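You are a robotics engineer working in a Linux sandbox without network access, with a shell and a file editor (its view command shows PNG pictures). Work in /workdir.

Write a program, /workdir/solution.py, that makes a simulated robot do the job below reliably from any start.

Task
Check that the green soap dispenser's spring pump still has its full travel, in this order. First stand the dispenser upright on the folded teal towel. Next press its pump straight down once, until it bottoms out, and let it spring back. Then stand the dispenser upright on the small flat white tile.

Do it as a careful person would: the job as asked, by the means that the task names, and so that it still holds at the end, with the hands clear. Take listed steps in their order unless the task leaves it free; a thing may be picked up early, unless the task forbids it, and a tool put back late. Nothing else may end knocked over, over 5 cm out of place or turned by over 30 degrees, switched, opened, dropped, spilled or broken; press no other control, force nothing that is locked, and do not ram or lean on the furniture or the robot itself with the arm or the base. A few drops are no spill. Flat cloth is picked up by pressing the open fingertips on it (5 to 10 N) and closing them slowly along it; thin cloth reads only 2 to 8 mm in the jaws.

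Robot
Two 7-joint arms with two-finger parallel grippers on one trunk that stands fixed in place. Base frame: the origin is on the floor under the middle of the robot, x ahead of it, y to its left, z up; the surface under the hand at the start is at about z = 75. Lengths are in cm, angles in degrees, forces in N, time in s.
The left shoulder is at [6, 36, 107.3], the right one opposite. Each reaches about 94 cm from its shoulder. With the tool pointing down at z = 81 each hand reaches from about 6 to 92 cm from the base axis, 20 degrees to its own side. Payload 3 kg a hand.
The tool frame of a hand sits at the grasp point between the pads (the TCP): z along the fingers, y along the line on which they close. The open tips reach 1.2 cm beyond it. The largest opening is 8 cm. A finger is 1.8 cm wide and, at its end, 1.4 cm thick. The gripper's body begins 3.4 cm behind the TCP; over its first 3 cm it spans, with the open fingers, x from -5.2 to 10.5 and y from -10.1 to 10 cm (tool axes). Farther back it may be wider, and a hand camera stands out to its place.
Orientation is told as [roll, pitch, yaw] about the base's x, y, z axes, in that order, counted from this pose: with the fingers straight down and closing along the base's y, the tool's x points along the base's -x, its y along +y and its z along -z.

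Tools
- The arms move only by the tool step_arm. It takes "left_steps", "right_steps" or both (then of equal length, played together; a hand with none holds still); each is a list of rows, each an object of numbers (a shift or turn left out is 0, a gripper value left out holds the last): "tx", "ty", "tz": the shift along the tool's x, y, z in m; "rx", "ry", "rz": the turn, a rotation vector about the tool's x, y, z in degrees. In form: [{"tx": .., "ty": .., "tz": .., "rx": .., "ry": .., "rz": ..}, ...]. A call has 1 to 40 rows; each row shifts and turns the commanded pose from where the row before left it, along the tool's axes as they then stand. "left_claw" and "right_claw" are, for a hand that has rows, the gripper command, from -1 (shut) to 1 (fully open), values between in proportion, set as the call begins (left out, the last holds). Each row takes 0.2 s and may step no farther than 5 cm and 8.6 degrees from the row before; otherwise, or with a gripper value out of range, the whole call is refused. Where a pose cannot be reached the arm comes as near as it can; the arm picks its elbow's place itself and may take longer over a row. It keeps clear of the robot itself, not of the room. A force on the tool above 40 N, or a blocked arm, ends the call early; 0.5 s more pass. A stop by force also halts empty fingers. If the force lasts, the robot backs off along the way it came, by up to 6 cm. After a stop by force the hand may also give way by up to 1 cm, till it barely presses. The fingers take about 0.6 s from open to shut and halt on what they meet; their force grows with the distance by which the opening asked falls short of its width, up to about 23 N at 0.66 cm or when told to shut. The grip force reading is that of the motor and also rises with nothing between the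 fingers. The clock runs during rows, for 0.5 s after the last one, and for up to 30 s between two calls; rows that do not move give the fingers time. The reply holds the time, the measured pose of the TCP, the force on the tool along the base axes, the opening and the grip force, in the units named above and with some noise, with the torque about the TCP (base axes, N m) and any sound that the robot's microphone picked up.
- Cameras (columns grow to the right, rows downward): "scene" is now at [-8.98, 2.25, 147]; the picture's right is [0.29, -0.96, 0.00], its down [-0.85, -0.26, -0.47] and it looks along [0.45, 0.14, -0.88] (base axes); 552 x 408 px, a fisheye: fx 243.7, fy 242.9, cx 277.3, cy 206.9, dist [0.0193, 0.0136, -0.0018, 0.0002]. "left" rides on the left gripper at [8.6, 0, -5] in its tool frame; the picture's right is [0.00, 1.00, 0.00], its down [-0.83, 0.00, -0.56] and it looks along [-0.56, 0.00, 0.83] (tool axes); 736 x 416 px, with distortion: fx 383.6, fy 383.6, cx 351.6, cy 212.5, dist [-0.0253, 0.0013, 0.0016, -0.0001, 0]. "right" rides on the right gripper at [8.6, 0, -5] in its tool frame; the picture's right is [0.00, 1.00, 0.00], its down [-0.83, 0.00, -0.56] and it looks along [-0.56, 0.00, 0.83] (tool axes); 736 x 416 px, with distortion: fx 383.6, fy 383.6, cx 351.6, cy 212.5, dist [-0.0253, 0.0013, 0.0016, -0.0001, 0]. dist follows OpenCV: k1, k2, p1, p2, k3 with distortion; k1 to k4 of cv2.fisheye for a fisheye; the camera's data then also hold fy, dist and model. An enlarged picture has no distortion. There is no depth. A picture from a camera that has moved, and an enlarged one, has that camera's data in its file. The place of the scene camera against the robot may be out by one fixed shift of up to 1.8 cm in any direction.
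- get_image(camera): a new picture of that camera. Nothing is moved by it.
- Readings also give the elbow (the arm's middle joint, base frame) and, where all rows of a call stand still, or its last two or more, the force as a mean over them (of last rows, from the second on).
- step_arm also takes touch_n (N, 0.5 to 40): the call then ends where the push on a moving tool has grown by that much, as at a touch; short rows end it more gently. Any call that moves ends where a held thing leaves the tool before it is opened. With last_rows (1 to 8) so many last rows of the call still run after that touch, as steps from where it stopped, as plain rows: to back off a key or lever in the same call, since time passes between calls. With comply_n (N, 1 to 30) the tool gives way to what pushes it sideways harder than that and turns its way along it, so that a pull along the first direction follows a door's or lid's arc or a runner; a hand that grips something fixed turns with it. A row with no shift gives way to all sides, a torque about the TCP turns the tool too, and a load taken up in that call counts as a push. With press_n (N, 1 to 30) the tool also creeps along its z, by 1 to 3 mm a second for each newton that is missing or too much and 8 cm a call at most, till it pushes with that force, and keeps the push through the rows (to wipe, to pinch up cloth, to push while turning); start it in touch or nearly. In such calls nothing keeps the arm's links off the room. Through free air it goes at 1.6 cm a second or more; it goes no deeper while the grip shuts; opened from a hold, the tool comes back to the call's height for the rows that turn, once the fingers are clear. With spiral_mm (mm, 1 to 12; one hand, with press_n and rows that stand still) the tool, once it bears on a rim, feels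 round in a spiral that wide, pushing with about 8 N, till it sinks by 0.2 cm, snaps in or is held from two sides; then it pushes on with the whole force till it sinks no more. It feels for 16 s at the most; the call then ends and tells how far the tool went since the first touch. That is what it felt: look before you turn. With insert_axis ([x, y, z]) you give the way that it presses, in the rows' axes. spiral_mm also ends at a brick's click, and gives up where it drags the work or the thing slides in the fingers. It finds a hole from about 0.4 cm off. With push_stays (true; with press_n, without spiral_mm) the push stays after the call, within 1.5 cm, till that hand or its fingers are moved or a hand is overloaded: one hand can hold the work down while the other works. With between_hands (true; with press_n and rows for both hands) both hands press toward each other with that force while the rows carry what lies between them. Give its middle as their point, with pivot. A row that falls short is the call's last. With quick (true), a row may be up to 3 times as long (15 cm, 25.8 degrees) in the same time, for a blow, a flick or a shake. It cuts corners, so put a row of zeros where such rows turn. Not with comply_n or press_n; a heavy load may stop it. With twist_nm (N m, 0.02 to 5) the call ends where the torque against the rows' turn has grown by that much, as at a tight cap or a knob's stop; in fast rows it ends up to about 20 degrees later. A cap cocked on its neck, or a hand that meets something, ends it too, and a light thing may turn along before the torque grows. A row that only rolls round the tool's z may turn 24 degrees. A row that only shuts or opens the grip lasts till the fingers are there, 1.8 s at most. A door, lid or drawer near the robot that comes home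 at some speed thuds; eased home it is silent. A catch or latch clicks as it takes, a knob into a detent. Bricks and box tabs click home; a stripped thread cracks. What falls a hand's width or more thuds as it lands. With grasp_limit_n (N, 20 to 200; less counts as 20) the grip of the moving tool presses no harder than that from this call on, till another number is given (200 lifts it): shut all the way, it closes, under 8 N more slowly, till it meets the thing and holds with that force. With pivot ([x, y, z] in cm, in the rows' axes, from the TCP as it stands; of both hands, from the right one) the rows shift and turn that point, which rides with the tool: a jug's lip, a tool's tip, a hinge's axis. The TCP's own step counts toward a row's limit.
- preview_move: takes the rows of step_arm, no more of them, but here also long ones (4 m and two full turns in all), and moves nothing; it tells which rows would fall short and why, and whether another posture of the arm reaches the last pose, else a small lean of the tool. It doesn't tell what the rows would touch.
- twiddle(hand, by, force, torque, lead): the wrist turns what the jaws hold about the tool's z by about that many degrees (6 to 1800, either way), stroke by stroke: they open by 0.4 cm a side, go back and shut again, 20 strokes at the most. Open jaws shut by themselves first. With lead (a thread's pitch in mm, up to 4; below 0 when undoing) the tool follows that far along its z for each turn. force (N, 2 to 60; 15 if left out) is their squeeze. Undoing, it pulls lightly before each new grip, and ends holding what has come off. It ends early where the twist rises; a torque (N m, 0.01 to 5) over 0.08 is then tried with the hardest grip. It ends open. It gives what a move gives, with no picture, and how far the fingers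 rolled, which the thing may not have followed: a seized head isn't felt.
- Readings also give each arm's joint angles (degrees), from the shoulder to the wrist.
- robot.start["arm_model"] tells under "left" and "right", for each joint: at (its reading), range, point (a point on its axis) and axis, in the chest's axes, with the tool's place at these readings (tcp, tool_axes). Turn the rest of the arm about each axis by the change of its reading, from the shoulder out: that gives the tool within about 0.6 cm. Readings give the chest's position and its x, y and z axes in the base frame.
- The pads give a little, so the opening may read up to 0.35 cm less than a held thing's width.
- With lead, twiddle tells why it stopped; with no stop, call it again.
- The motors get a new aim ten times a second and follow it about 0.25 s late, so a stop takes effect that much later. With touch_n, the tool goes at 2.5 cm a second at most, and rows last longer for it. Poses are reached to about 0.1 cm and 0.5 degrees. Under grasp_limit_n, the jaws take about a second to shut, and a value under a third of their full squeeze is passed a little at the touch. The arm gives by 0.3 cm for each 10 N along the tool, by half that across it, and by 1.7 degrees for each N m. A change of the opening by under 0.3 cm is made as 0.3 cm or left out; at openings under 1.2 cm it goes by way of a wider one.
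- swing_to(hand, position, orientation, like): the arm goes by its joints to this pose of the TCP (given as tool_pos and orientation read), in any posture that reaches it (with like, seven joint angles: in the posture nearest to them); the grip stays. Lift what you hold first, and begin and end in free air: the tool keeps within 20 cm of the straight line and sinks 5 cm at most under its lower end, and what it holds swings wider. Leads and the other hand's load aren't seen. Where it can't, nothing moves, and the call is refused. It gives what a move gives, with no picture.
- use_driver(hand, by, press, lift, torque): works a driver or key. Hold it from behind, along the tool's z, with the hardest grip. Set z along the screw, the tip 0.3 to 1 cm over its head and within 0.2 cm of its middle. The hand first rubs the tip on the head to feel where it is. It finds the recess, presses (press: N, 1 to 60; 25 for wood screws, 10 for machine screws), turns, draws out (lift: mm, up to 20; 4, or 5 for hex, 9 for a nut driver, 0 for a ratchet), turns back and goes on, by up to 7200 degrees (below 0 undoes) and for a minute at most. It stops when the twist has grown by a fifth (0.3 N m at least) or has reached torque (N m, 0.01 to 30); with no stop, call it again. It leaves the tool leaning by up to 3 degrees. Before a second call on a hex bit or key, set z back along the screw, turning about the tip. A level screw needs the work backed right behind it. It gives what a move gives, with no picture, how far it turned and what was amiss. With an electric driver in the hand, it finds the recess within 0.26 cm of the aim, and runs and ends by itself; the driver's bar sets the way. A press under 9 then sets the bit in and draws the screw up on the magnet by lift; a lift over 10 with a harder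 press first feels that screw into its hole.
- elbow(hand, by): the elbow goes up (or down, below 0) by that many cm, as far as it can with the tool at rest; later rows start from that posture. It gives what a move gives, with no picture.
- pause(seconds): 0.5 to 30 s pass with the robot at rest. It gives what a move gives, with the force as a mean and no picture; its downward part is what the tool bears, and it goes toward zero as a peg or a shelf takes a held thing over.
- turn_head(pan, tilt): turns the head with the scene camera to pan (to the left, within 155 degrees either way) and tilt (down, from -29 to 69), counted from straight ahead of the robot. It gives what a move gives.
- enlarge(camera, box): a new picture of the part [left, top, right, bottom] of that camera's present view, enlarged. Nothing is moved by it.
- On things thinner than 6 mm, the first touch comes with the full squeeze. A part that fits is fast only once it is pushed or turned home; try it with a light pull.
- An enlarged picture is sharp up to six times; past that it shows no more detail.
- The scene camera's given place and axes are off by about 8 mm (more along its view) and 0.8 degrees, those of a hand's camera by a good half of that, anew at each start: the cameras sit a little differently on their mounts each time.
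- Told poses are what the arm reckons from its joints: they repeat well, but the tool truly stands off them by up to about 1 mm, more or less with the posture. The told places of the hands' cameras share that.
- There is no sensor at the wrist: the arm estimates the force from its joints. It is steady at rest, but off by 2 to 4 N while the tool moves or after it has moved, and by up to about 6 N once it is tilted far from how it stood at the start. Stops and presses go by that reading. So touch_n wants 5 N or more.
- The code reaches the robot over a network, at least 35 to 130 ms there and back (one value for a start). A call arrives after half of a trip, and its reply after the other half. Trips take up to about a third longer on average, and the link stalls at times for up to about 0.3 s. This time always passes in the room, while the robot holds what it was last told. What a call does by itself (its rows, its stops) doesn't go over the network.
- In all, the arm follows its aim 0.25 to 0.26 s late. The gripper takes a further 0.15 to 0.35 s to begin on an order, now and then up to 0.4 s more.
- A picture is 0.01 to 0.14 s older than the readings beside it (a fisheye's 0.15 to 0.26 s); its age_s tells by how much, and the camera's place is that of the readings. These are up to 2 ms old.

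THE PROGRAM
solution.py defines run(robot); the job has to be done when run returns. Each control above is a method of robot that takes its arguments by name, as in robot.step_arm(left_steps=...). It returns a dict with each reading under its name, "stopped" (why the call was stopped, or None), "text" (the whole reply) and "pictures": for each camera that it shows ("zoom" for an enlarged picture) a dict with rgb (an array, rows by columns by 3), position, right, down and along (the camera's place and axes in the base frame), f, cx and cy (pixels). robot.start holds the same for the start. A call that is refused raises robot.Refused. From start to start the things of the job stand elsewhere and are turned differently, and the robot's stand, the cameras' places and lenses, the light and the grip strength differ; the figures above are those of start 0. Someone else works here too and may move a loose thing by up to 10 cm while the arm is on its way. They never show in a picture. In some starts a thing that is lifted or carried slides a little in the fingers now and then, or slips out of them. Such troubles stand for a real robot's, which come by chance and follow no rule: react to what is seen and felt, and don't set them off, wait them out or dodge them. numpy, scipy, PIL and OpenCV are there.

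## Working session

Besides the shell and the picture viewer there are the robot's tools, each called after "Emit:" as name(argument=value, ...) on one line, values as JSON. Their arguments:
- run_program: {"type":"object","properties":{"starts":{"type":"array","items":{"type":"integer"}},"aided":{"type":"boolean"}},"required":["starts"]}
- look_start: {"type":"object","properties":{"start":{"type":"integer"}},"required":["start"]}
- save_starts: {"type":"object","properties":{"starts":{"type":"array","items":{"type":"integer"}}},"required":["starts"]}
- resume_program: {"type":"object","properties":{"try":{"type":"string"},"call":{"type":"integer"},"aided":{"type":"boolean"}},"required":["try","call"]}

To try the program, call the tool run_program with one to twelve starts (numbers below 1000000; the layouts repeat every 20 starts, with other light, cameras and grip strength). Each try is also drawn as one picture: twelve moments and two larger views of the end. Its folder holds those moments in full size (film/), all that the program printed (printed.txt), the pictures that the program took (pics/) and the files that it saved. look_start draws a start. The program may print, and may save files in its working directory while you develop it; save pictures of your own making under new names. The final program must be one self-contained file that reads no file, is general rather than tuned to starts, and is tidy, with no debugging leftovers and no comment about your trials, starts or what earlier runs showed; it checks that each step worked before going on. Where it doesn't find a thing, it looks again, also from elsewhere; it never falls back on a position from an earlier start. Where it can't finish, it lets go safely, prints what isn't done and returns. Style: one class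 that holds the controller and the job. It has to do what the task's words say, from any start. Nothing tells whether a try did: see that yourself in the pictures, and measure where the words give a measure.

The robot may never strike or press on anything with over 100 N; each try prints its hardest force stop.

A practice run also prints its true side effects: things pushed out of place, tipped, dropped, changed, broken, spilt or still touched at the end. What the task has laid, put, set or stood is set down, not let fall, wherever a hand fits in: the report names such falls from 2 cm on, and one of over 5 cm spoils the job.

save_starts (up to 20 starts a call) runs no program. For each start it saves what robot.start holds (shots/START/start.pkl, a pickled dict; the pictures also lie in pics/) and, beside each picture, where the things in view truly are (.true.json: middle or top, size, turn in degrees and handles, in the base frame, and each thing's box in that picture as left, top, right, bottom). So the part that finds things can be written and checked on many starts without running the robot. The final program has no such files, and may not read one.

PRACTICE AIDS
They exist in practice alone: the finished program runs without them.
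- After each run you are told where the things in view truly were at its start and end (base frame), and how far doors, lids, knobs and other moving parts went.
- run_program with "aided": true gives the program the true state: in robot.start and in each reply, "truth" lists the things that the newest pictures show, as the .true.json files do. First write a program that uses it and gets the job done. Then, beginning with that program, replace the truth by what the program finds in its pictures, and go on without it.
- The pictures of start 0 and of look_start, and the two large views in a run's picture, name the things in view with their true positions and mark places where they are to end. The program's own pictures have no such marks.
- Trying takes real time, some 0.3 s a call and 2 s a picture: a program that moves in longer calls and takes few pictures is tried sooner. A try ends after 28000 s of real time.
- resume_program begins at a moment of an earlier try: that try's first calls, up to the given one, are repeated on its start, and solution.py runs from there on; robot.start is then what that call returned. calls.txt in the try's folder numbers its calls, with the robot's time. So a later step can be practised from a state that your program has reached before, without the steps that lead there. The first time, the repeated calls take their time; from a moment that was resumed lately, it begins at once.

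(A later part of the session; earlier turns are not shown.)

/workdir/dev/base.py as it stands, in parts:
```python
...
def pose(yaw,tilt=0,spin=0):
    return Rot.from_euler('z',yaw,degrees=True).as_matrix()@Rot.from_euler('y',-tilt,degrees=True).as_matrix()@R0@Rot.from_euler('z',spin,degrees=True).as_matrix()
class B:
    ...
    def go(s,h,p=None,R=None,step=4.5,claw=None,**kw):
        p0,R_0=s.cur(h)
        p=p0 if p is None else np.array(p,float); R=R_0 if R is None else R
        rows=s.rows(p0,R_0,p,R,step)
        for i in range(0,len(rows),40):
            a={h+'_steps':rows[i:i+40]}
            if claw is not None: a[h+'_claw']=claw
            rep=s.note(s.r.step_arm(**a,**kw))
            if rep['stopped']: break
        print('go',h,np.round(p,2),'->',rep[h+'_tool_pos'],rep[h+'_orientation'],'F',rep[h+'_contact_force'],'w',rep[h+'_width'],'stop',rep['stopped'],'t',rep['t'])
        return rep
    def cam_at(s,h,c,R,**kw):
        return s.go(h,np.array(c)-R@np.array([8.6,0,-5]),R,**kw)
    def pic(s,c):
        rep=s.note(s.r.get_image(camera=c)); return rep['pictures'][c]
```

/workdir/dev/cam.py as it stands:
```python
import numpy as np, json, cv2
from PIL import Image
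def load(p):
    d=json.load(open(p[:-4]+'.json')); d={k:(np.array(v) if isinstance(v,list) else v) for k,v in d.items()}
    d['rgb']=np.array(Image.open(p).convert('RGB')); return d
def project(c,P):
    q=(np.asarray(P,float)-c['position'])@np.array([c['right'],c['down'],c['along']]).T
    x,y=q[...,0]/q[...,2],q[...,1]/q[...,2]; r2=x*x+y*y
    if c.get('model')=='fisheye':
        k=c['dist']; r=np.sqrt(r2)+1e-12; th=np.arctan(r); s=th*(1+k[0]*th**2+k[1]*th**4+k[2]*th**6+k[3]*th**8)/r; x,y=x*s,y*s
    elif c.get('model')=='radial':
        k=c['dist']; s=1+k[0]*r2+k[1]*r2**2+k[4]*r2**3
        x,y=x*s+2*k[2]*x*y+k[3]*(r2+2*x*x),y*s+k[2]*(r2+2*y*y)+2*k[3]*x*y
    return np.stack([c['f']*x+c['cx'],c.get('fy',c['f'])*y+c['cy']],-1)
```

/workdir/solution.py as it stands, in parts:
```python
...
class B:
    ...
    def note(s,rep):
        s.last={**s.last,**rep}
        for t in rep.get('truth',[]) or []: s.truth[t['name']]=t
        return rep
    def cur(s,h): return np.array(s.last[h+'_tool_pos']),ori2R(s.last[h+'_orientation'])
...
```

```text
ST down 50.8 rel [ 0.  -0.1 -6.6] tilt 1 yaw 167.0 F [0.0, 0.0, -1.8] w 3.0 34.1 pump -0.0 [ 49.8 -51.5  82.5] [74.2 -1.2 77.7] [ 49.8 -51.4  75.3] stopped in row 7 (right hand): the force on the tool changed by as much as was asked; the commanded pose now lies on the row's line, as far along as the tool got []
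go right [ 49.75 -51.44  89.07] -> [49.76, -51.43, 89.08] [0.1, 0.1, -13.2] F [1.4, -0.3, -0.5] w 8.0 stop None t 52.3
ST open 53.7 rel [ 0.  -0.1 -6.7] tilt 0 yaw 167.0 F [1.4, -0.3, -0.5] w 8.0 0.0 pump -0.0 [ 49.8 -51.5  82.4] [74.2 -1.2 77.7] [ 49.8 -51.4  75.3] None []
go right [ 49.8 -51.4 108. ] -> [49.85, -51.33, 107.98] [0.1, 0.1, -13.2] F [-0.3, -0.6, -0.4] w 8.0 stop None t 55.3
ST up 55.3 rel [ -0.1  -0.2 -25.6] tilt 0 yaw 167.0 F [-0.3, -0.6, -0.4] w 8.0 0.0 pump -0.0 [ 49.8 -51.5  82.4] [74.2 -1.2 77.7] [ 49.8 -51.4  75.3] None []

start 11: the program ran to its end; ended at 53 s after 43 calls; force stops 0; side effects: none; picture: runs/004_start11/film.png
truly, at the start (base frame, cm): soap dispenser middle [51.4, 19.0, 81.8], turned -118.0 degrees; folded hand towel middle [73.2, -11.2, 77.7], turned 78.0 degrees; soap dispenser pump middle [51.9, 19.9, 90.8], slid to -0.0 (shut 0.0, open 1.3); swatch tile middle [49.8, -26.8, 75.3], turned -3.0 degrees; powder compact lid middle [70.8, 26.2, 79.9], turned to 110.1 degrees (shut 0.0, open 125.0)
truly, at the end (base frame, cm): soap dispenser middle [49.6, -26.9, 82.5], turned -117.0 degrees; folded hand towel middle [73.2, -11.2, 77.7], turned 78.0 degrees; soap dispenser pump middle [50.1, -26.0, 91.4], slid to -0.0 (shut 0.0, open 1.3); swatch tile middle [49.8, -26.8, 75.3], turned -3.0 degrees
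truly, parts that move: soap dispenser pump slides from 0 (shut) to 13 (open) mm: -0 at the start, -0 to -0 on the way, -0 at the end; powder compact lid turns from 0 (shut) to 125 (open) degrees: 110.1 at the start, 110.1 to 110.1 on the way, 110.1 at the end; locking flap turns from 0 (shut) to 100 (open) degrees: -0 at the start, -0 to -0 on the way, -0 at the end
-18.91, 97.01] [0.1, 0.0, 63.1] F [2.1, -0.6, -3.2] w 3.0 stop None t 40.1
ST carry 40.1 rel [-0.1  0.  -6.7] tilt 0 yaw -117.0 F [2.1, -0.6, -3.2] w 3.0 29.0 pump -0.0 [ 61.5 -18.9  90.3] [ 73.2 -11.2  77.7] [ 49.8 -26.8  75.3] None []
go right [ 55.68 -22.86  97.  ] -> [55.64, -22.94, 97.01] [0.2, 0.0, 63.1] F [0.3, -0.4, -1.2] w 3.0 stop None t 41.5
ST carry 41.5 rel [-0.  -0.1 -6.7] tilt 0 yaw -117.0 F [0.3, -0.4, -1.2] w 3.0 29.1 pump -0.0 [ 55.6 -23.   90.3] [ 73.2 -11.2  77.7] [ 49.8 -26.8  75.3] None []
go right [ 49.8 -26.8  97. ] -> [49.88, -26.78, 97.01] [-0.1, -0.2, 63.1] F [-0.3, 0.3, -3.3] w 3.0 stop None t 43.5
ST carry 43.5 rel [-0.1 -0.  -6.7] tilt 0 yaw -117.0 F [-0.3, 0.3, -3.3] w 3.0 29.0 pump -0.0 [ 49.8 -26.8  90.3] [ 73.2 -11.2  77.7] [ 49.8 -26.8  75.3] None []
go right [ 49.8 -26.8  97. ] -> [49.88, -26.78, 97.01] [-0.1, -0.2, 63.1] F [-0.3, 0.3, -3.3] w 3.0 stop None t 44.3
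ST carry 44.3 rel [-0.1 -0.  -6.7] tilt 0 yaw -117.0 F [-0.3, 0.3, -3.3] w 3.0 29.3 pump -0.0 [ 49.8 -26.8  90.3] [ 73.2 -11.2  77.7] [ 49.8 -26.8  75.3] None []
go right [ 49.8 -26.8  90.6] -> [49.68, -26.83, 90.56] [0.0, 0.2, 62.8] F [0.4, -0.1, -3.5] w 3.0 stop None t 46.2
ST low 46.2 rel [-0.1 -0.1 -6.7] tilt 0 yaw -117.0 F [0.4, -0.1, -3.5] w 3.0 29.9 pump -0.0 [ 49.6 -26.9  83.9] [ 73.2 -11.2  77.7] [ 49.8 -26.8  75.3] None []
go right [ 49.8 -26.8  88.6] -> [49.71, -26.85, 89.13] [0.0, 0.2, 62.8] F [-0.4, -0.7, -3.2] w 3.0 stop stopped in row 7 (right hand): the force on the tool changed by as much as was asked; the commanded pose now lies on the row's line, as far along as the tool got t 48.3
ST down 48.3 rel [-0.1 -0.  -6.6] tilt 0 yaw -117.0 F [-0.4, -0.7, -3.2] w 3.0 29.0 pump -0.0 [ 49.6 -26.9  82.5] [ 73.2 -11.2  77.7] [ 49.8 -26.8  75.3] stopped in row 7 (right hand): the force on the tool changed by as much as was asked; the commanded pose now lies on the row's line, as far along as the tool got []
go right [ 49.71 -26.85  89.13] -> [49.74, -26.85, 89.13] [-0.1, 0.2, 62.8] F [-1.1, -0.4, -1.0] w 7.99 stop None t 49.9
ST open 51.3 rel [-0.1 -0.  -6.6] tilt 0 yaw -117.0 F [-1.2, -0.5, -0.9] w 7.99 0.1 pump -0.0 [ 49.6 -26.9  82.5] [ 73.2 -11.2  77.7] [ 49.8 -26.8  75.3] None []
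go right [ 49.8 -26.8 108. ] -> [49.78, -26.84, 107.97] [0.2, 0.2, 63.3] F [0.2, 0.3, 0.7] w 7.99 stop None t 52.9
ST up 52.9 rel [ -0.2  -0.1 -25.5] tilt 0 yaw -117.0 F [0.2, 0.3, 0.7] w 7.99 0.0 pump -0.0 [ 49.6 -26.9  82.5] [ 73.2 -11.2  77.7] [ 49.8 -26.8  75.3] None []

start 12: the program ran to its end; ended at 53 s after 42 calls; force stops 0; side effects: none; picture: runs/004_start12/film.png
truly, at the start (base frame, cm): soap dispenser middle [65.8, 15.5, 81.8], turned -13.0 degrees; folded hand towel middle [60.4, -5.2, 77.7], turned 34.0 degrees; soap dispenser pump middle [64.8, 15.7, 90.8], slid to -0.0 (shut 0.0, open 1.3); swatch tile middle [54.8, -44.5, 75.3], turned 118.0 degrees
truly, at the end (base frame, cm): soap dispenser middle [54.8, -44.3, 82.5], turned -14.0 degrees; folded hand towel middle [60.4, -5.2, 77.7], turned 34.0 degrees; soap dispenser pump middle [53.8, -44.1, 91.4], slid to -0.0 (shut 0.0, open 1.3); swatch tile middle [54.8, -44.5, 75.3], turned 118.0 degrees
truly, parts that move: soap dispenser pump slides from 0 (shut) to 13 (open) mm: -0 at the start, -0 to -0 on the way, -0 at the end; powder compact lid turns from 0 (shut) to 125 (open) degrees: 110 at the start, 110 to 110 on the way, 110 at the end; mirror head turns from 0 (shut) to 50 (open) degrees: 0 at the start, 0 to 0 on the way, 0 at the end; mirror light button slides from 0 (shut) to 2 (open) mm: -0 at the start, -0 to -0 on the way, -0 at the end
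2 -28.75  96.98] -> [56.98, -28.72, 97.03] [0.1, 0.3, -13.3] F [1.0, 2.1, -3.2] w 2.99 stop None t 41.9
ST carry 41.9 rel [ 0.   0.1 -6.7] tilt 1 yaw -14.0 F [1.0, 2.1, -3.2] w 2.99 33.6 pump -0.0 [ 57.  -28.6  90.3] [60.4 -5.2 77.7] [ 54.8 -44.5  75.3] None []
go right [ 55.96 -36.62  96.99] -> [56.1, -36.66, 96.96] [-0.3, 0.1, -13.2] F [0.1, 2.5, -4.3] w 2.99 stop None t 43.3
ST carry 43.3 rel [ 0.   0.1 -6.8] tilt 0 yaw -14.0 F [0.1, 2.5, -4.3] w 2.99 33.3 pump -0.0 [ 56.1 -36.6  90.2] [60.4 -5.2 77.7] [ 54.8 -44.5  75.3] None []
go right [ 54.8 -44.5  97. ] -> [54.84, -44.51, 96.95] [0.2, -0.2, -12.6] F [-0.2, 2.6, -4.1] w 2.99 stop None t 44.8
ST carry 44.8 rel [ 0.1  0.1 -6.8] tilt 1 yaw -13.0 F [-0.2, 2.6, -4.1] w 2.99 33.1 pump -0.0 [ 54.9 -44.4  90.2] [60.4 -5.2 77.7] [ 54.8 -44.5  75.3] None []
go right [ 54.8 -44.5  97. ] -> [54.74, -44.52, 97.0] [0.1, 0.2, -13.2] F [-0.3, 2.7, -3.9] w 2.99 stop None t 45.6
ST carry 45.6 rel [-0.   0.1 -6.7] tilt 1 yaw -14.0 F [-0.3, 2.7, -3.9] w 2.99 33.0 pump -0.0 [ 54.7 -44.4  90.3] [60.4 -5.2 77.7] [ 54.8 -44.5  75.3] None []
go right [ 54.8 -44.5  90.6] -> [54.85, -44.52, 90.61] [-0.1, -0.4, -12.7] F [0.1, 1.4, -3.4] w 2.99 stop None t 46.6
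ST low 46.6 rel [ 0.   0.1 -6.7] tilt 1 yaw -13.0 F [0.1, 1.4, -3.4] w 2.99 33.0 pump -0.0 [ 54.9 -44.4  83.9] [60.4 -5.2 77.7] [ 54.8 -44.5  75.3] None []
go right [ 54.8 -44.5  88.6] -> [54.83, -44.49, 89.19] [-0.2, 0.2, -13.2] F [0.9, 2.1, -2.3] w 2.99 stop stopped in row 7 (right hand): the force on the tool changed by as much as was asked; the commanded pose now lies on the row's line, as far along as the tool got t 48.5
ST down 48.5 rel [-0.   0.1 -6.7] tilt 1 yaw -14.0 F [0.9, 2.1, -2.3] w 2.99 32.7 pump -0.0 [ 54.8 -44.4  82.5] [60.4 -5.2 77.7] [ 54.8 -44.5  75.3] stopped in row 7 (right hand): the force on the tool changed by as much as was asked; the commanded pose now lies on the row's line, as far along as the tool got []
go right [ 54.83 -44.49  89.19] -> [54.84, -44.5, 89.21] [-0.3, 0.2, -13.2] F [0.7, 1.9, 0.3] w 7.96 stop None t 49.9
ST open 51.2 rel [-0.   0.2 -6.7] tilt 0 yaw -14.0 F [0.5, 1.9, 0.3] w 7.96 0.0 pump -0.0 [ 54.8 -44.3  82.5] [60.4 -5.2 77.7] [ 54.8 -44.5  75.3] None []
go right [ 54.8 -44.5 108. ] -> [54.68, -44.53, 108.05] [0.3, 0.1, -12.8] F [0.3, 1.2, -0.9] w 7.96 stop None t 52.8
ST up 52.8 rel [  0.1   0.2 -25.5] tilt 0 yaw -14.0 F [0.3, 1.2, -0.9] w 7.96 0.1 pump -0.0 [ 54.8 -44.3  82.5] [60.4 -5.2 77.7] [ 54.8 -44.5  75.3] None []

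start 15: the program ran to its end; ended at 48 s after 42 calls; force stops 0; side effects: none; picture: runs/004_start15/film.png
truly, at the start (base frame, cm): soap dispenser middle [52.5, -6.5, 81.8], turned 0.0 degrees; folded hand towel middle [73.2, 2.8, 77.7], turned 135.0 degrees; soap dispenser pump middle [51.5, -6.5, 90.8], slid to -0.0 (shut 0.0, open 1.3); swatch tile middle [56.9, -30.6, 75.3], turned -151.0 degrees; powder compact lid middle [70.8, 26.2, 79.9], turned to 110.0 degrees (shut 0.0, open 125.0); powder compact middle [65.2, 27.0, 75.6], turned -98.0 degrees; stained powder puff middle [83.1, -34.3, 77.9]; powder puff middle [83.2, -35.5, 77.8]; powder puff middle [83.8, -36.3, 77.9]; powder puff middle [84.0, -37.1, 78.0]; powder puff middle [83.7, -38.8, 77.7]; powder puff middle [84.5, -40.4, 78.0]; powder puff middle [84.3, -39.6, 77.6]; powder puff middle [84.1, -41.3, 77.7]; powder puff middle [84.4, -43.4, 77.7]; locking flap middle [96.3, -21.8, 89.3], turned to -0.0 degrees (shut 0.0, open 100.0)
truly, at the end (base frame, cm): soap dispenser middle [52.7, -25.0, 81.9], turned 0.0 degrees; folded hand towel middle [73.2, 2.8, 77.7], turned 135.0 degrees; soap dispenser pump middle [51.7, -25.0, 90.8], slid to -0.0 (shut 0.0, open 1.3); swatch tile middle [56.9, -30.6, 75.3], turned -151.0 degrees; stained powder puff middle [83.1, -34.3, 77.9]; powder puff middle [83.2, -35.5, 77.8]; powder puff middle [83.8, -36.3, 77.9]; powder puff middle [84.0, -37.1, 78.0]
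truly, parts that move: soap dispenser pump slides from 0 (shut) to 13 (open) mm: -0 at the start, -0 to -0 on the way, -0 at the end; powder compact lid turns from 0 (shut) to 125 (open) degrees: 110 at the start, 110 to 110 on the way, 110 at the end; locking flap turns from 0 (shut) to 100 (open) degrees: -0 at the start, -0 to -0 on the way, -0 at the end; mirror head turns from 0 (shut) to 50 (open) degrees: 0 at the start, 0 to 0 on the way, 0 at the end
.0 [69.1 -2.5 90.4] [73.2  2.8 77.7] [ 56.9 -30.6  75.3] None []
go left [65.06 -8.27 97.02] -> [65.08, -8.37, 97.09] [-0.3, 0.0, -0.3] F [0.0, -0.2, -2.9] w 3.0 stop None t 36.1
ST carry 36.1 rel [-0.1 -0.  -6.7] tilt 0 yaw 0.0 F [0.0, -0.2, -2.9] w 3.0 27.1 pump -0.0 [65.  -8.4 90.4] [73.2  2.8 77.7] [ 56.9 -30.6  75.3] None []
go left [ 60.96 -13.9   97.02] -> [61.05, -13.83, 96.97] [0.2, 0.0, 0.2] F [0.2, 1.0, -2.7] w 3.0 stop None t 37.3
ST carry 37.3 rel [-0.   0.  -6.7] tilt 0 yaw 0.0 F [0.2, 1.0, -2.7] w 3.0 26.4 pump -0.0 [ 61.  -13.8  90.3] [73.2  2.8 77.7] [ 56.9 -30.6  75.3] None []
go left [ 56.86 -19.54  97.01] -> [56.79, -19.55, 97.05] [-0.2, 0.0, -0.2] F [0.4, 0.6, -2.5] w 3.0 stop None t 38.6
ST carry 38.6 rel [ 0.   0.1 -6.6] tilt 0 yaw 0.0 F [0.4, 0.6, -2.5] w 3.0 26.9 pump -0.0 [ 56.8 -19.5  90.4] [73.2  2.8 77.7] [ 56.9 -30.6  75.3] None []
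go left [ 52.76 -25.18  97.  ] -> [52.84, -25.18, 96.94] [0.0, 0.0, 0.3] F [0.4, 0.1, -1.5] w 3.0 stop None t 39.8
ST carry 39.8 rel [-0.   0.1 -6.6] tilt 0 yaw 0.0 F [0.4, 0.1, -1.5] w 3.0 27.1 pump -0.0 [ 52.8 -25.1  90.3] [73.2  2.8 77.7] [ 56.9 -30.6  75.3] None []
go left [ 52.76 -25.18  97.  ] -> [52.74, -25.24, 97.0] [-0.1, 0.1, 0.3] F [-0.1, 0.5, -1.2] w 3.0 stop None t 40.5
ST carry 40.5 rel [-0.   0.  -6.6] tilt 0 yaw 0.0 F [-0.1, 0.5, -1.2] w 3.0 27.2 pump -0.0 [ 52.7 -25.2  90.4] [73.2  2.8 77.7] [ 56.9 -30.6  75.3] None []
go left [ 52.76 -25.18  90.6 ] -> [52.78, -25.22, 90.69] [0.0, -0.4, -0.2] F [-0.7, 0.3, -1.3] w 3.0 stop None t 41.6
ST low 41.6 rel [ 0.   0.  -6.7] tilt 1 yaw 0.0 F [-0.7, 0.3, -1.3] w 3.0 27.3 pump -0.0 [ 52.8 -25.2  84. ] [73.2  2.8 77.7] [ 56.9 -30.6  75.3] None []
go left [ 52.76 -25.18  88.6 ] -> [52.78, -25.16, 88.55] [0.1, 0.2, -0.2] F [0.2, 1.2, -2.5] w 3.0 stop None t 43.5
ST down 43.5 rel [-0.1  0.1 -6.6] tilt 0 yaw 0.0 F [0.2, 1.2, -2.5] w 3.0 27.1 pump -0.0 [ 52.7 -25.1  81.9] [73.2  2.8 77.7] [ 56.9 -30.6  75.3] None []
go left [ 52.78 -25.16  88.55] -> [52.77, -25.08, 88.55] [0.0, 0.1, -0.2] F [0.7, 1.0, 0.2] w 7.99 stop None t 45.1
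ST open 46.5 rel [-0.1  0.1 -6.6] tilt 0 yaw 0.0 F [0.8, 0.9, 0.1] w 7.99 0.1 pump -0.0 [ 52.7 -25.   81.9] [73.2  2.8 77.7] [ 56.9 -30.6  75.3] None []
go left [ 52.76 -25.18 108.  ] -> [52.78, -25.2, 108.02] [-0.1, 0.1, -0.2] F [-1.4, 0.0, 0.7] w 7.99 stop None t 48.0
ST up 48.0 rel [ -0.1   0.2 -26.1] tilt 0 yaw 0.0 F [-1.4, 0.0, 0.7] w 7.99 0.1 pump -0.0 [ 52.7 -25.   81.9] [73.2  2.8 77.7] [ 56.9 -30.6  75.3] None []
```

```bash
cd /workdir/runs; for s in 0 2 6 8; do echo == $s; grep ^ST 004_start$s/printed.txt | sed -E 's/ +/ /g' | awk '{print}' | sed -E 's/ST ([a-z0-9]+) ([0-9.]+) rel (\[[^]]*\]) tilt ([0-9]+) yaw ([-0-9.]+) F (\[[^]]*\]) w ([0-9.]+) ([0-9.]+) pump ([-0-9.]+) .*/\1 \2 \3 t\4 y\5 w\7 g\8 p\9/' | grep -E '^(grip|lift|carry|low)' | awk '{k=$0; sub(/^[a-z]+ [0-9.]+ /,"",k); print}' | awk 'NR<=24' | awk '{ if ($0 !~ /-6\.[67]\] t[01] / || $1=="grip") print}' | head -12; done
```

```text
== 0
grip 11.7 [-0. -0. -6.5] t0 y-123.0 w3.02 g22.9 p-0.0
lift 12.6 [ 0.1 0.1 -9.4] t0 y-123.0 w2.16 g22.9 p-0.0
lift 13.4 [ 0.1 0.1 -9.5] t0 y-123.0 w2.16 g22.9 p-0.0
lift 14.1 [ 0.3 0. -9.5] t1 y-123.0 w2.16 g22.9 p-0.0
carry 15.4 [ 0.2 0.1 -9.5] t1 y-123.0 w2.16 g23.1 p-0.0
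carry 16.6 [ 0.2 0.1 -9.4] t1 y-124.0 w2.16 g23.2 p-0.0
carry 17.8 [ 0.2 0.1 -9.4] t1 y-123.0 w2.16 g23.1 p-0.0
carry 19.1 [ 0.2 0.1 -9.5] t1 y-124.0 w2.16 g23.0 p-0.0
carry 20.3 [ 0.2 0. -9.5] t1 y-124.0 w2.16 g23.0 p-0.0
carry 21.5 [ 0.2 0.6 -9.5] t2 y-123.0 w2.16 g22.7 p0.01
carry 22.3 [ 0.3 0.6 -9.6] t2 y-123.0 w2.16 g23.1 p0.0
low 23.3 [ 0.3 0.5 -8.6] t2 y-123.0 w2.16 g23.1 p0.93
== 2
grip 12.6 [-0.1 -0.1 -6.5] t0 y15.0 w3.0 g45.2 p-0.0
lift 13.6 [ 0. -0. -6.5] t1 y15.0 w3.0 g45.3 p-0.0
lift 14.4 [ 0. -0. -6.5] t1 y15.0 w3.0 g45.1 p-0.0
lift 15.2 [-0. -0. -6.5] t0 y15.0 w3.0 g45.2 p-0.0
carry 16.5 [-0. -0.1 -6.5] t1 y15.0 w3.0 g45.0 p-0.0
carry 18.9 [-0. -0.1 -6.5] t1 y15.0 w3.0 g44.1 p-0.0
carry 21.6 [ 0. -0.1 -6.5] t0 y15.0 w3.0 g45.1 p-0.0
carry 22.5 [-0.1 -0.1 -6.5] t0 y15.0 w3.0 g44.1 p-0.0
low 23.4 [-0.1 -0. -6.5] t0 y15.0 w3.0 g45.1 p-0.0
grip 37.6 [-0. 0. -6.6] t0 y15.0 w2.98 g45.0 p-0.0
lift 39.3 [-0.1 0. -8.7] t0 y14.0 w3.06 g0.0 p-0.0
lift 40.1 [-0.1 -0. -8.8] t0 y15.0 w2.12 g44.8 p-0.0
== 6
grip 11.8 [ 0. -0.1 -6.4] t0 y25.0 w3.01 g26.2 p-0.0
lift 12.6 [ 0.1 0. -6.4] t1 y25.0 w3.01 g26.1 p-0.0
lift 13.7 [ 0.2 0. -12.4] t1 y25.0 w0.0 g20.2 p-0.0
lift 14.5 [ 0.3 -0. -15. ] t0 y25.0 w0.0 g20.1 p-0.0
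carry 16.7 [ 4. 6.5 -15. ] t0 y25.0 w0.0 g20.3 p-0.0
carry 18.1 [ 7.8 13.2 -15.2] t0 y25.0 w0.0 g20.2 p-0.0
carry 19.5 [ 11.5 19.9 -15.1] t0 y25.0 w0.0 g20.6 p-0.0
carry 20.3 [ 11.5 19.9 -15.1] t0 y25.0 w0.0 g20.4 p-0.0
low 21.3 [ 11.5 19.9 -13.7] t0 y25.0 w0.0 g20.1 p-0.0
grip 41.7 [ 0. -0. -6.7] t0 y25.0 w2.98 g26.0 p-0.0
carry 45.7 [ 0.1 0. -6.8] t1 y25.0 w2.98 g26.6 p-0.0
carry 47.1 [ 0. 0. -6.8] t1 y26.0 w2.98 g25.7 p-0.0
== 8
grip 11.1 [ 0. -0. -6.4] t0 y-73.0 w3.02 g33.3 p-0.0
lift 11.9 [ 0.1 -0. -6.5] t0 y-73.0 w3.02 g32.7 p-0.0
lift 12.7 [ 0.2 -1.9 -11.9] t13 y-73.0 w3.07 g0.0 p-0.0
lift 13.5 [-10.7 -3.9 -17.6] t90 y-72.0 w0.0 g26.0 p-0.0
carry 14.7 [ -8.5 2.4 -18. ] t90 y-72.0 w0.0 g25.7 p-0.0
carry 16.2 [ -6. 8.3 -18.7] t90 y-72.0 w0.0 g25.2 p-0.0
carry 17.5 [ -3.7 14.3 -19. ] t90 y-72.0 w0.0 g25.6 p-0.0
carry 18.7 [ -1.3 20.2 -19.6] t90 y-72.0 w0.0 g26.0 p-0.0
carry 19.5 [ -1.3 20.4 -19.6] t90 y-72.0 w0.0 g25.6 p-0.0
low 20.4 [ -1.3 20.3 -18.1] t90 y-72.0 w0.0 g26.2 p-0.0
grip 41.6 [-0. 0.1 -6.7] t90 y-72.0 w0.0 g25.3 p-0.0
lift 43.1 [ 0. -0.1 -10.8] t90 y-72.0 w0.0 g25.1 p-0.0
```

```bash
cd /workdir/runs; f(){ grep ^ST 004_start$1/printed.txt | sed -E 's/ +/ /g' | sed -E 's/ST ([a-z0-9]+) ([0-9.]+) rel (\[[^]]*\]) tilt ([0-9]+) yaw ([-0-9.]+) F (\[[^]]*\]) w ([0-9.]+) ([0-9.]+) pump ([-0-9.]+) .*/\1 \2 \3 t\4 y\5 w\7 g\8 p\9/' | grep -E '^(grip|lift|carry|low)'; }; f 6 | tail -12 | head -10; echo; f 12 | cut -d' ' -f2- | head -20;  grep -h '^ST' 004_start*/printed.txt | grep -o "\[[^]]*\]$" | sort | uniq -c
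```

```text
lift 42.5 [ 0.1 -0. -6.7] t1 y26.0 w2.98 g26.0 p-0.0
lift 43.4 [ 0. 0. -6.7] t1 y25.0 w2.98 g26.0 p-0.0
lift 44.3 [ 0.1 -0. -6.7] t0 y25.0 w2.98 g26.0 p-0.0
carry 45.7 [ 0.1 0. -6.8] t1 y25.0 w2.98 g26.6 p-0.0
carry 47.1 [ 0. 0. -6.8] t1 y26.0 w2.98 g25.7 p-0.0
carry 48.6 [ 0. 0.1 -7.1] t0 y28.0 w2.98 g25.5 p-0.0
carry 50.0 [ 0.1 0.1 -7. ] t0 y28.0 w2.94 g26.0 p-0.0
carry 51.4 [ 0.1 0. -7.1] t0 y29.0 w2.94 g26.1 p-0.0
carry 52.8 [-0.5 -0.2 -7.9] t0 y34.0 w1.41 g26.2 p-0.0
carry 53.5 [ 1.5 -0.1 -14.9] t11 y26.0 w0.0 g19.9 p-0.0

10.1 [ 0.1 0. -6.4] t0 y-13.0 w3.02 g33.0 p-0.0
10.9 [ 0.1 0.1 -6.5] t0 y-13.0 w3.02 g32.3 p-0.0
11.6 [ 0.1 0.1 -6.5] t1 y-13.0 w3.02 g33.2 p-0.0
12.4 [ 0.1 0.1 -6.5] t0 y-13.0 w3.02 g33.5 p-0.0
13.5 [ 0.1 0. -6.5] t0 y-13.0 w3.02 g32.8 p-0.0
14.7 [ 0.1 0.1 -6.5] t0 y-13.0 w3.02 g32.7 p-0.0
15.8 [ 0.2 0. -6.5] t0 y-13.0 w3.02 g33.2 p-0.0
16.6 [ 0.1 0.1 -6.5] t0 y-13.0 w3.02 g33.5 p-0.0
17.6 [ 0.1 0.1 -6.5] t0 y-13.0 w3.02 g32.8 p-0.0
35.4 [ 0. 0. -6.7] t0 y-13.0 w2.99 g33.3 p-0.0
36.1 [-0.1 0.1 -6.7] t0 y-13.0 w2.99 g33.1 p-0.0
36.9 [ 0.1 0.2 -6.8] t1 y-14.0 w2.99 g32.8 p-0.0
37.7 [-0.1 0.1 -6.8] t0 y-13.0 w2.99 g32.8 p-0.0
39.0 [ 0. 0. -6.7] t1 y-14.0 w2.99 g33.2 p-0.0
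40.5 [ 0.1 0.1 -6.7] t1 y-13.0 w2.99 g33.1 p-0.0
41.9 [ 0. 0.1 -6.7] t1 y-14.0 w2.99 g33.6 p-0.0
43.3 [ 0. 0.1 -6.8] t0 y-14.0 w2.99 g33.3 p-0.0
44.8 [ 0.1 0.1 -6.8] t1 y-13.0 w2.99 g33.1 p-0.0
45.6 [-0. 0.1 -6.7] t1 y-14.0 w2.99 g33.0 p-0.0
46.6 [ 0. 0.1 -6.7] t1 y-13.0 w2.99 g33.0 p-0.0
    401 []
```

```bash
cd /workdir; cat dev/base.py | sed "s/^        print('go'/        if 0: print('go'/" > dev/baseq.py; cat dev/baseq.py > solution.py; cat >> solution.py <<'E'
def run(robot):
    b=B(robot)
    b.go('left',[60,10,105],pose(0),claw=0)
    b.cam_at('right',[60,-25,110],pose(90,56))
    b.pic('right')
    b.go('left',[60,10,105],pose(-90),claw=0)
    b.pic('right')
E
```

```text
(no output)
```

Emit:
run_program(starts=[0])

```text
start 0: the program ran to its end; ended at 8 s after 5 calls; force stops 0; side effects: none; picture: runs/005_start0/film.png
truly, at the start (base frame, cm): soap dispenser middle [59.6, 35.9, 81.8], turned -123.0 degrees; folded hand towel middle [53.6, -5.0, 77.7], turned 156.0 degrees; soap dispenser pump middle [60.2, 36.7, 90.8], slid to -0.0 (shut 0.0, open 1.3); swatch tile middle [60.5, -31.8, 75.3], turned 8.0 degrees
truly, at the end (base frame, cm): soap dispenser middle [59.6, 35.9, 81.8], turned -123.0 degrees; folded hand towel middle [53.6, -5.0, 77.7], turned 156.0 degrees; soap dispenser pump middle [60.2, 36.7, 90.8], slid to -0.0 (shut 0.0, open 1.3); swatch tile middle [60.5, -31.8, 75.3], turned 8.0 degrees; powder compact lid middle [80.6, 25.9, 79.9], turned to 110.0 degrees (shut 0.0, open 125.0); powder compact middle [75.0, 26.7, 75.6], turned -98.0 degrees
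truly, parts that move: soap dispenser pump slides from 0 (shut) to 13 (open) mm: -0 at the start, -0 to -0 on the way, -0 at the end; powder compact lid turns from 0 (shut) to 125 (open) degrees: 110 at the start, 110 to 110 on the way, 110 at the end
```

```bash
cd /workdir; cat > /tmp/t.py <<'E'
import sys,glob; sys.path.insert(0,'dev')
from cam import *
fs=sorted(glob.glob('runs/005_start0/pics/*right.png'))[1:]
out=[]
for f in fs:
    c=load(f); u=np.array([1,0,0])
    S=25
    a,z=np.meshgrid(np.arange(-14,14,1/S),np.arange(128,101,-1/S))
    W=np.array([60,10,0])+a[...,None]*u+z[...,None]*np.array([0,0,1])
    uv=project(c,W).astype(np.float32)
    im=cv2.remap(c['rgb'],uv[...,0],uv[...,1],cv2.INTER_CUBIC)
    im=np.clip(im*1.4,0,255).astype(np.uint8)
    for zz in range(101,128,2):
        y=int((128-zz)*S); cv2.line(im,(0,y),(700,y),(255,255,0),1); cv2.putText(im,str(105-zz),(2,y-2),0,.5,(255,0,0))
    for k in range(-12,14,2): cv2.line(im,((k+14)*S,0),((k+14)*S,1050),(255,255,0) if k else (255,0,0),1)
    out.append(im)
Image.fromarray(np.hstack(out)).save('/tmp/a.png')
E
python3 /tmp/t.py
```

```text
(no output)
```

View /tmp/a.png

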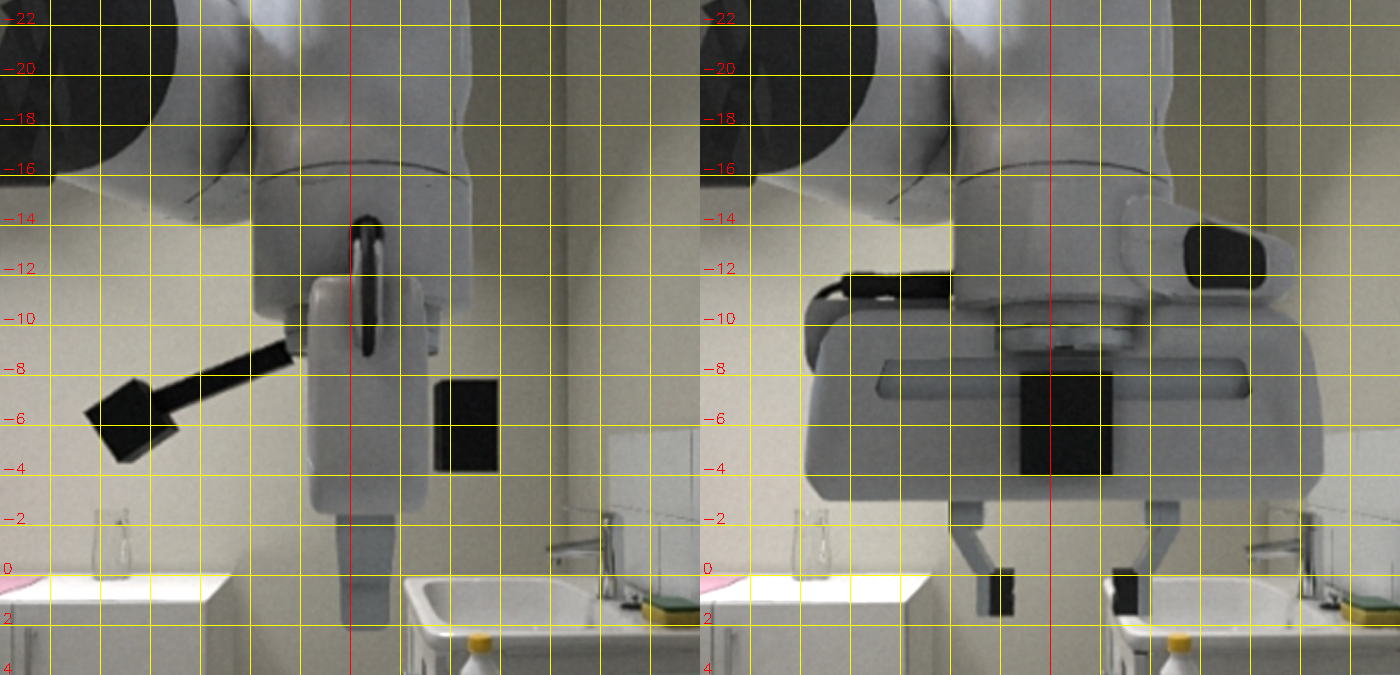

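```bash
cd /workdir; cat dev/baseq.py > solution.py; cat >> solution.py <<'E'
def run(robot):
    b=B(robot)
    T=b.truth; L=[]
    b.note(robot.turn_head(pan=0,tilt=45)); b.pic('scene')
    SH={'left':np.array([6,36.]),'right':np.array([6,-36.])}
    def C(n): return np.array(T[n]['centre'])
    D,TW,TI='soap dispenser','folded hand towel','swatch tile'
    def st(tag,h):
        r=b.last
        L.append(dict(tag=tag,t=r['t'],rel=C(D)-r[h+'_tool_pos'],tilt=T[D]['tilt'],yaw=T[D]['yaw'],w=r[h+'_width'],g=r[h+'_grip_force'],d=C(D),tw=C(TW),ti=C(TI),stop=r['stopped'],F=r[h+'_contact_force'],text=r['text'],hy=r[h+'_orientation'][2]))
        pickle.dump(L,open('log.pkl','wb'))
    def rad(h,p): return np.linalg.norm(p[:2]-SH[h])
    def carry(tgt,ztop):
        h=min(SH,key=lambda h:max(rad(h,C(D))+(20 if rad(h,C(D))>77 else 0),rad(h,C(tgt))))
        o='left' if h=='right' else 'right'
        b.go(o,[40,55 if o=='left' else -55,118],pose(0))
        for k in range(3):
            d=C(D); az=np.degrees(np.arctan2(*(d[:2]-SH[h])[::-1]))
            y=(T[D]['yaw']-az+90)%180-90+az
            R=pose(y)
            b.go(h,[d[0],d[1],105],R,claw=1); st('above',h)
            b.go(h,[d[0],d[1],d[2]+12],R); st('above2',h)
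            if np.linalg.norm(C(D)-d)<0.5: break
        b.go(h,[d[0],d[1],d[2]+6.55],R); st('at',h)
        b.go(h,claw=-1); b.note(robot.pause(seconds=0.8)); st('grip',h)
        z0=13.4
        zc=81.5+z0+2
        def lost():
            if b.last[h+'_width']<2.8 or b.last[h+'_grip_force']<5:
                st('lost',h); b.note(robot.pause(seconds=2)); st('lost',h); b.go(h,claw=1); b.go(h,b.cur(h)[0]+[0,0,10]); st('after',h); return True
        b.go(h,[d[0],d[1],zc],R,step=2); st('lift',h)
        if lost(): return False
        for k in range(2):
            g=C(tgt); g[2]=zc
            if rad(h,g)>77: g[:2]=SH[h]+(g[:2]-SH[h])*77/rad(h,g)
            p=b.cur(h)[0]; n=int(np.linalg.norm(g-p)/10)+1
            for a in np.linspace(0,1,n+1)[1:]:
                b.go(h,p+a*(g-p),R,step=3); st('carry',h)
                if lost(): return False
        g[2]=ztop+z0+1.5; b.go(h,g,R); st('low',h)
        if lost(): return False
        g[2]=ztop+z0-0.5; b.go(h,g,R,step=0.3,touch_n=6); st('down',h)
        b.go(h,claw=1); st('open',h)
        g[2]=108; b.go(h,g,R); st('up',h)
        return True
    for tgt,z in ((TW,80.5),(TI,75.6)):
        for k in range(3):
            if T[D]['tilt']>20: return
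            if carry(tgt,z): break
E
cat > dev/slip.py <<'E'
import pickle,sys,glob,numpy as np
for d in sorted(glob.glob(f'runs/{sys.argv[1]}_start*'),key=lambda s:int(s.split('start')[1])):
    L=pickle.load(open(d+'/log.pkl','rb')); out=[]; ref=None; tw=L[0]['tw']; ti=L[0]['ti']; dd=L[0]['d']
    for e in L:
        if np.linalg.norm(e['tw']-tw)>.5: out.append(f"TOWELMOVED@{e['tag']}{np.round(e['tw']-tw,1)}"); tw=e['tw']
        if np.linalg.norm(e['ti']-ti)>.5: out.append(f"TILEMOVED@{e['tag']}{np.round(e['ti']-ti,1)}"); ti=e['ti']
        if e['tag'] in('above','above2','at') and np.linalg.norm(e['d']-dd)>.5: out.append(f"DMOVED@{e['tag']}")
        dd=e['d']
        if e['tag']=='grip': ref=e; t0=e['t']; out.append(f"| g{e['g']:.0f}")
        elif e['tag'] in('lift','carry','low'):
            dy=(e['yaw']-e['hy']-ref['yaw']+ref['hy']+180)%360-180
            if abs(e['rel'][2]-ref['rel'][2])>0.18 or e['tilt']>max(2,ref['tilt']) or abs(dy)>2.5: out.append(f"{e['tag']}+{e['t']-t0:.1f}s dz{e['rel'][2]-ref['rel'][2]:.1f} t{e['tilt']} dy{dy:.0f} w{e['w']}"); ref=e
        elif e['tag']=='after': out.append(f"LOST->tilt{e['tilt']} z{e['d'][2]}")
        elif e['tag']=='up': out.append(f"ok t{e['tilt']}")
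    print(d.split('start')[1],'; '.join(out))
E
```

```text
(no output)
```

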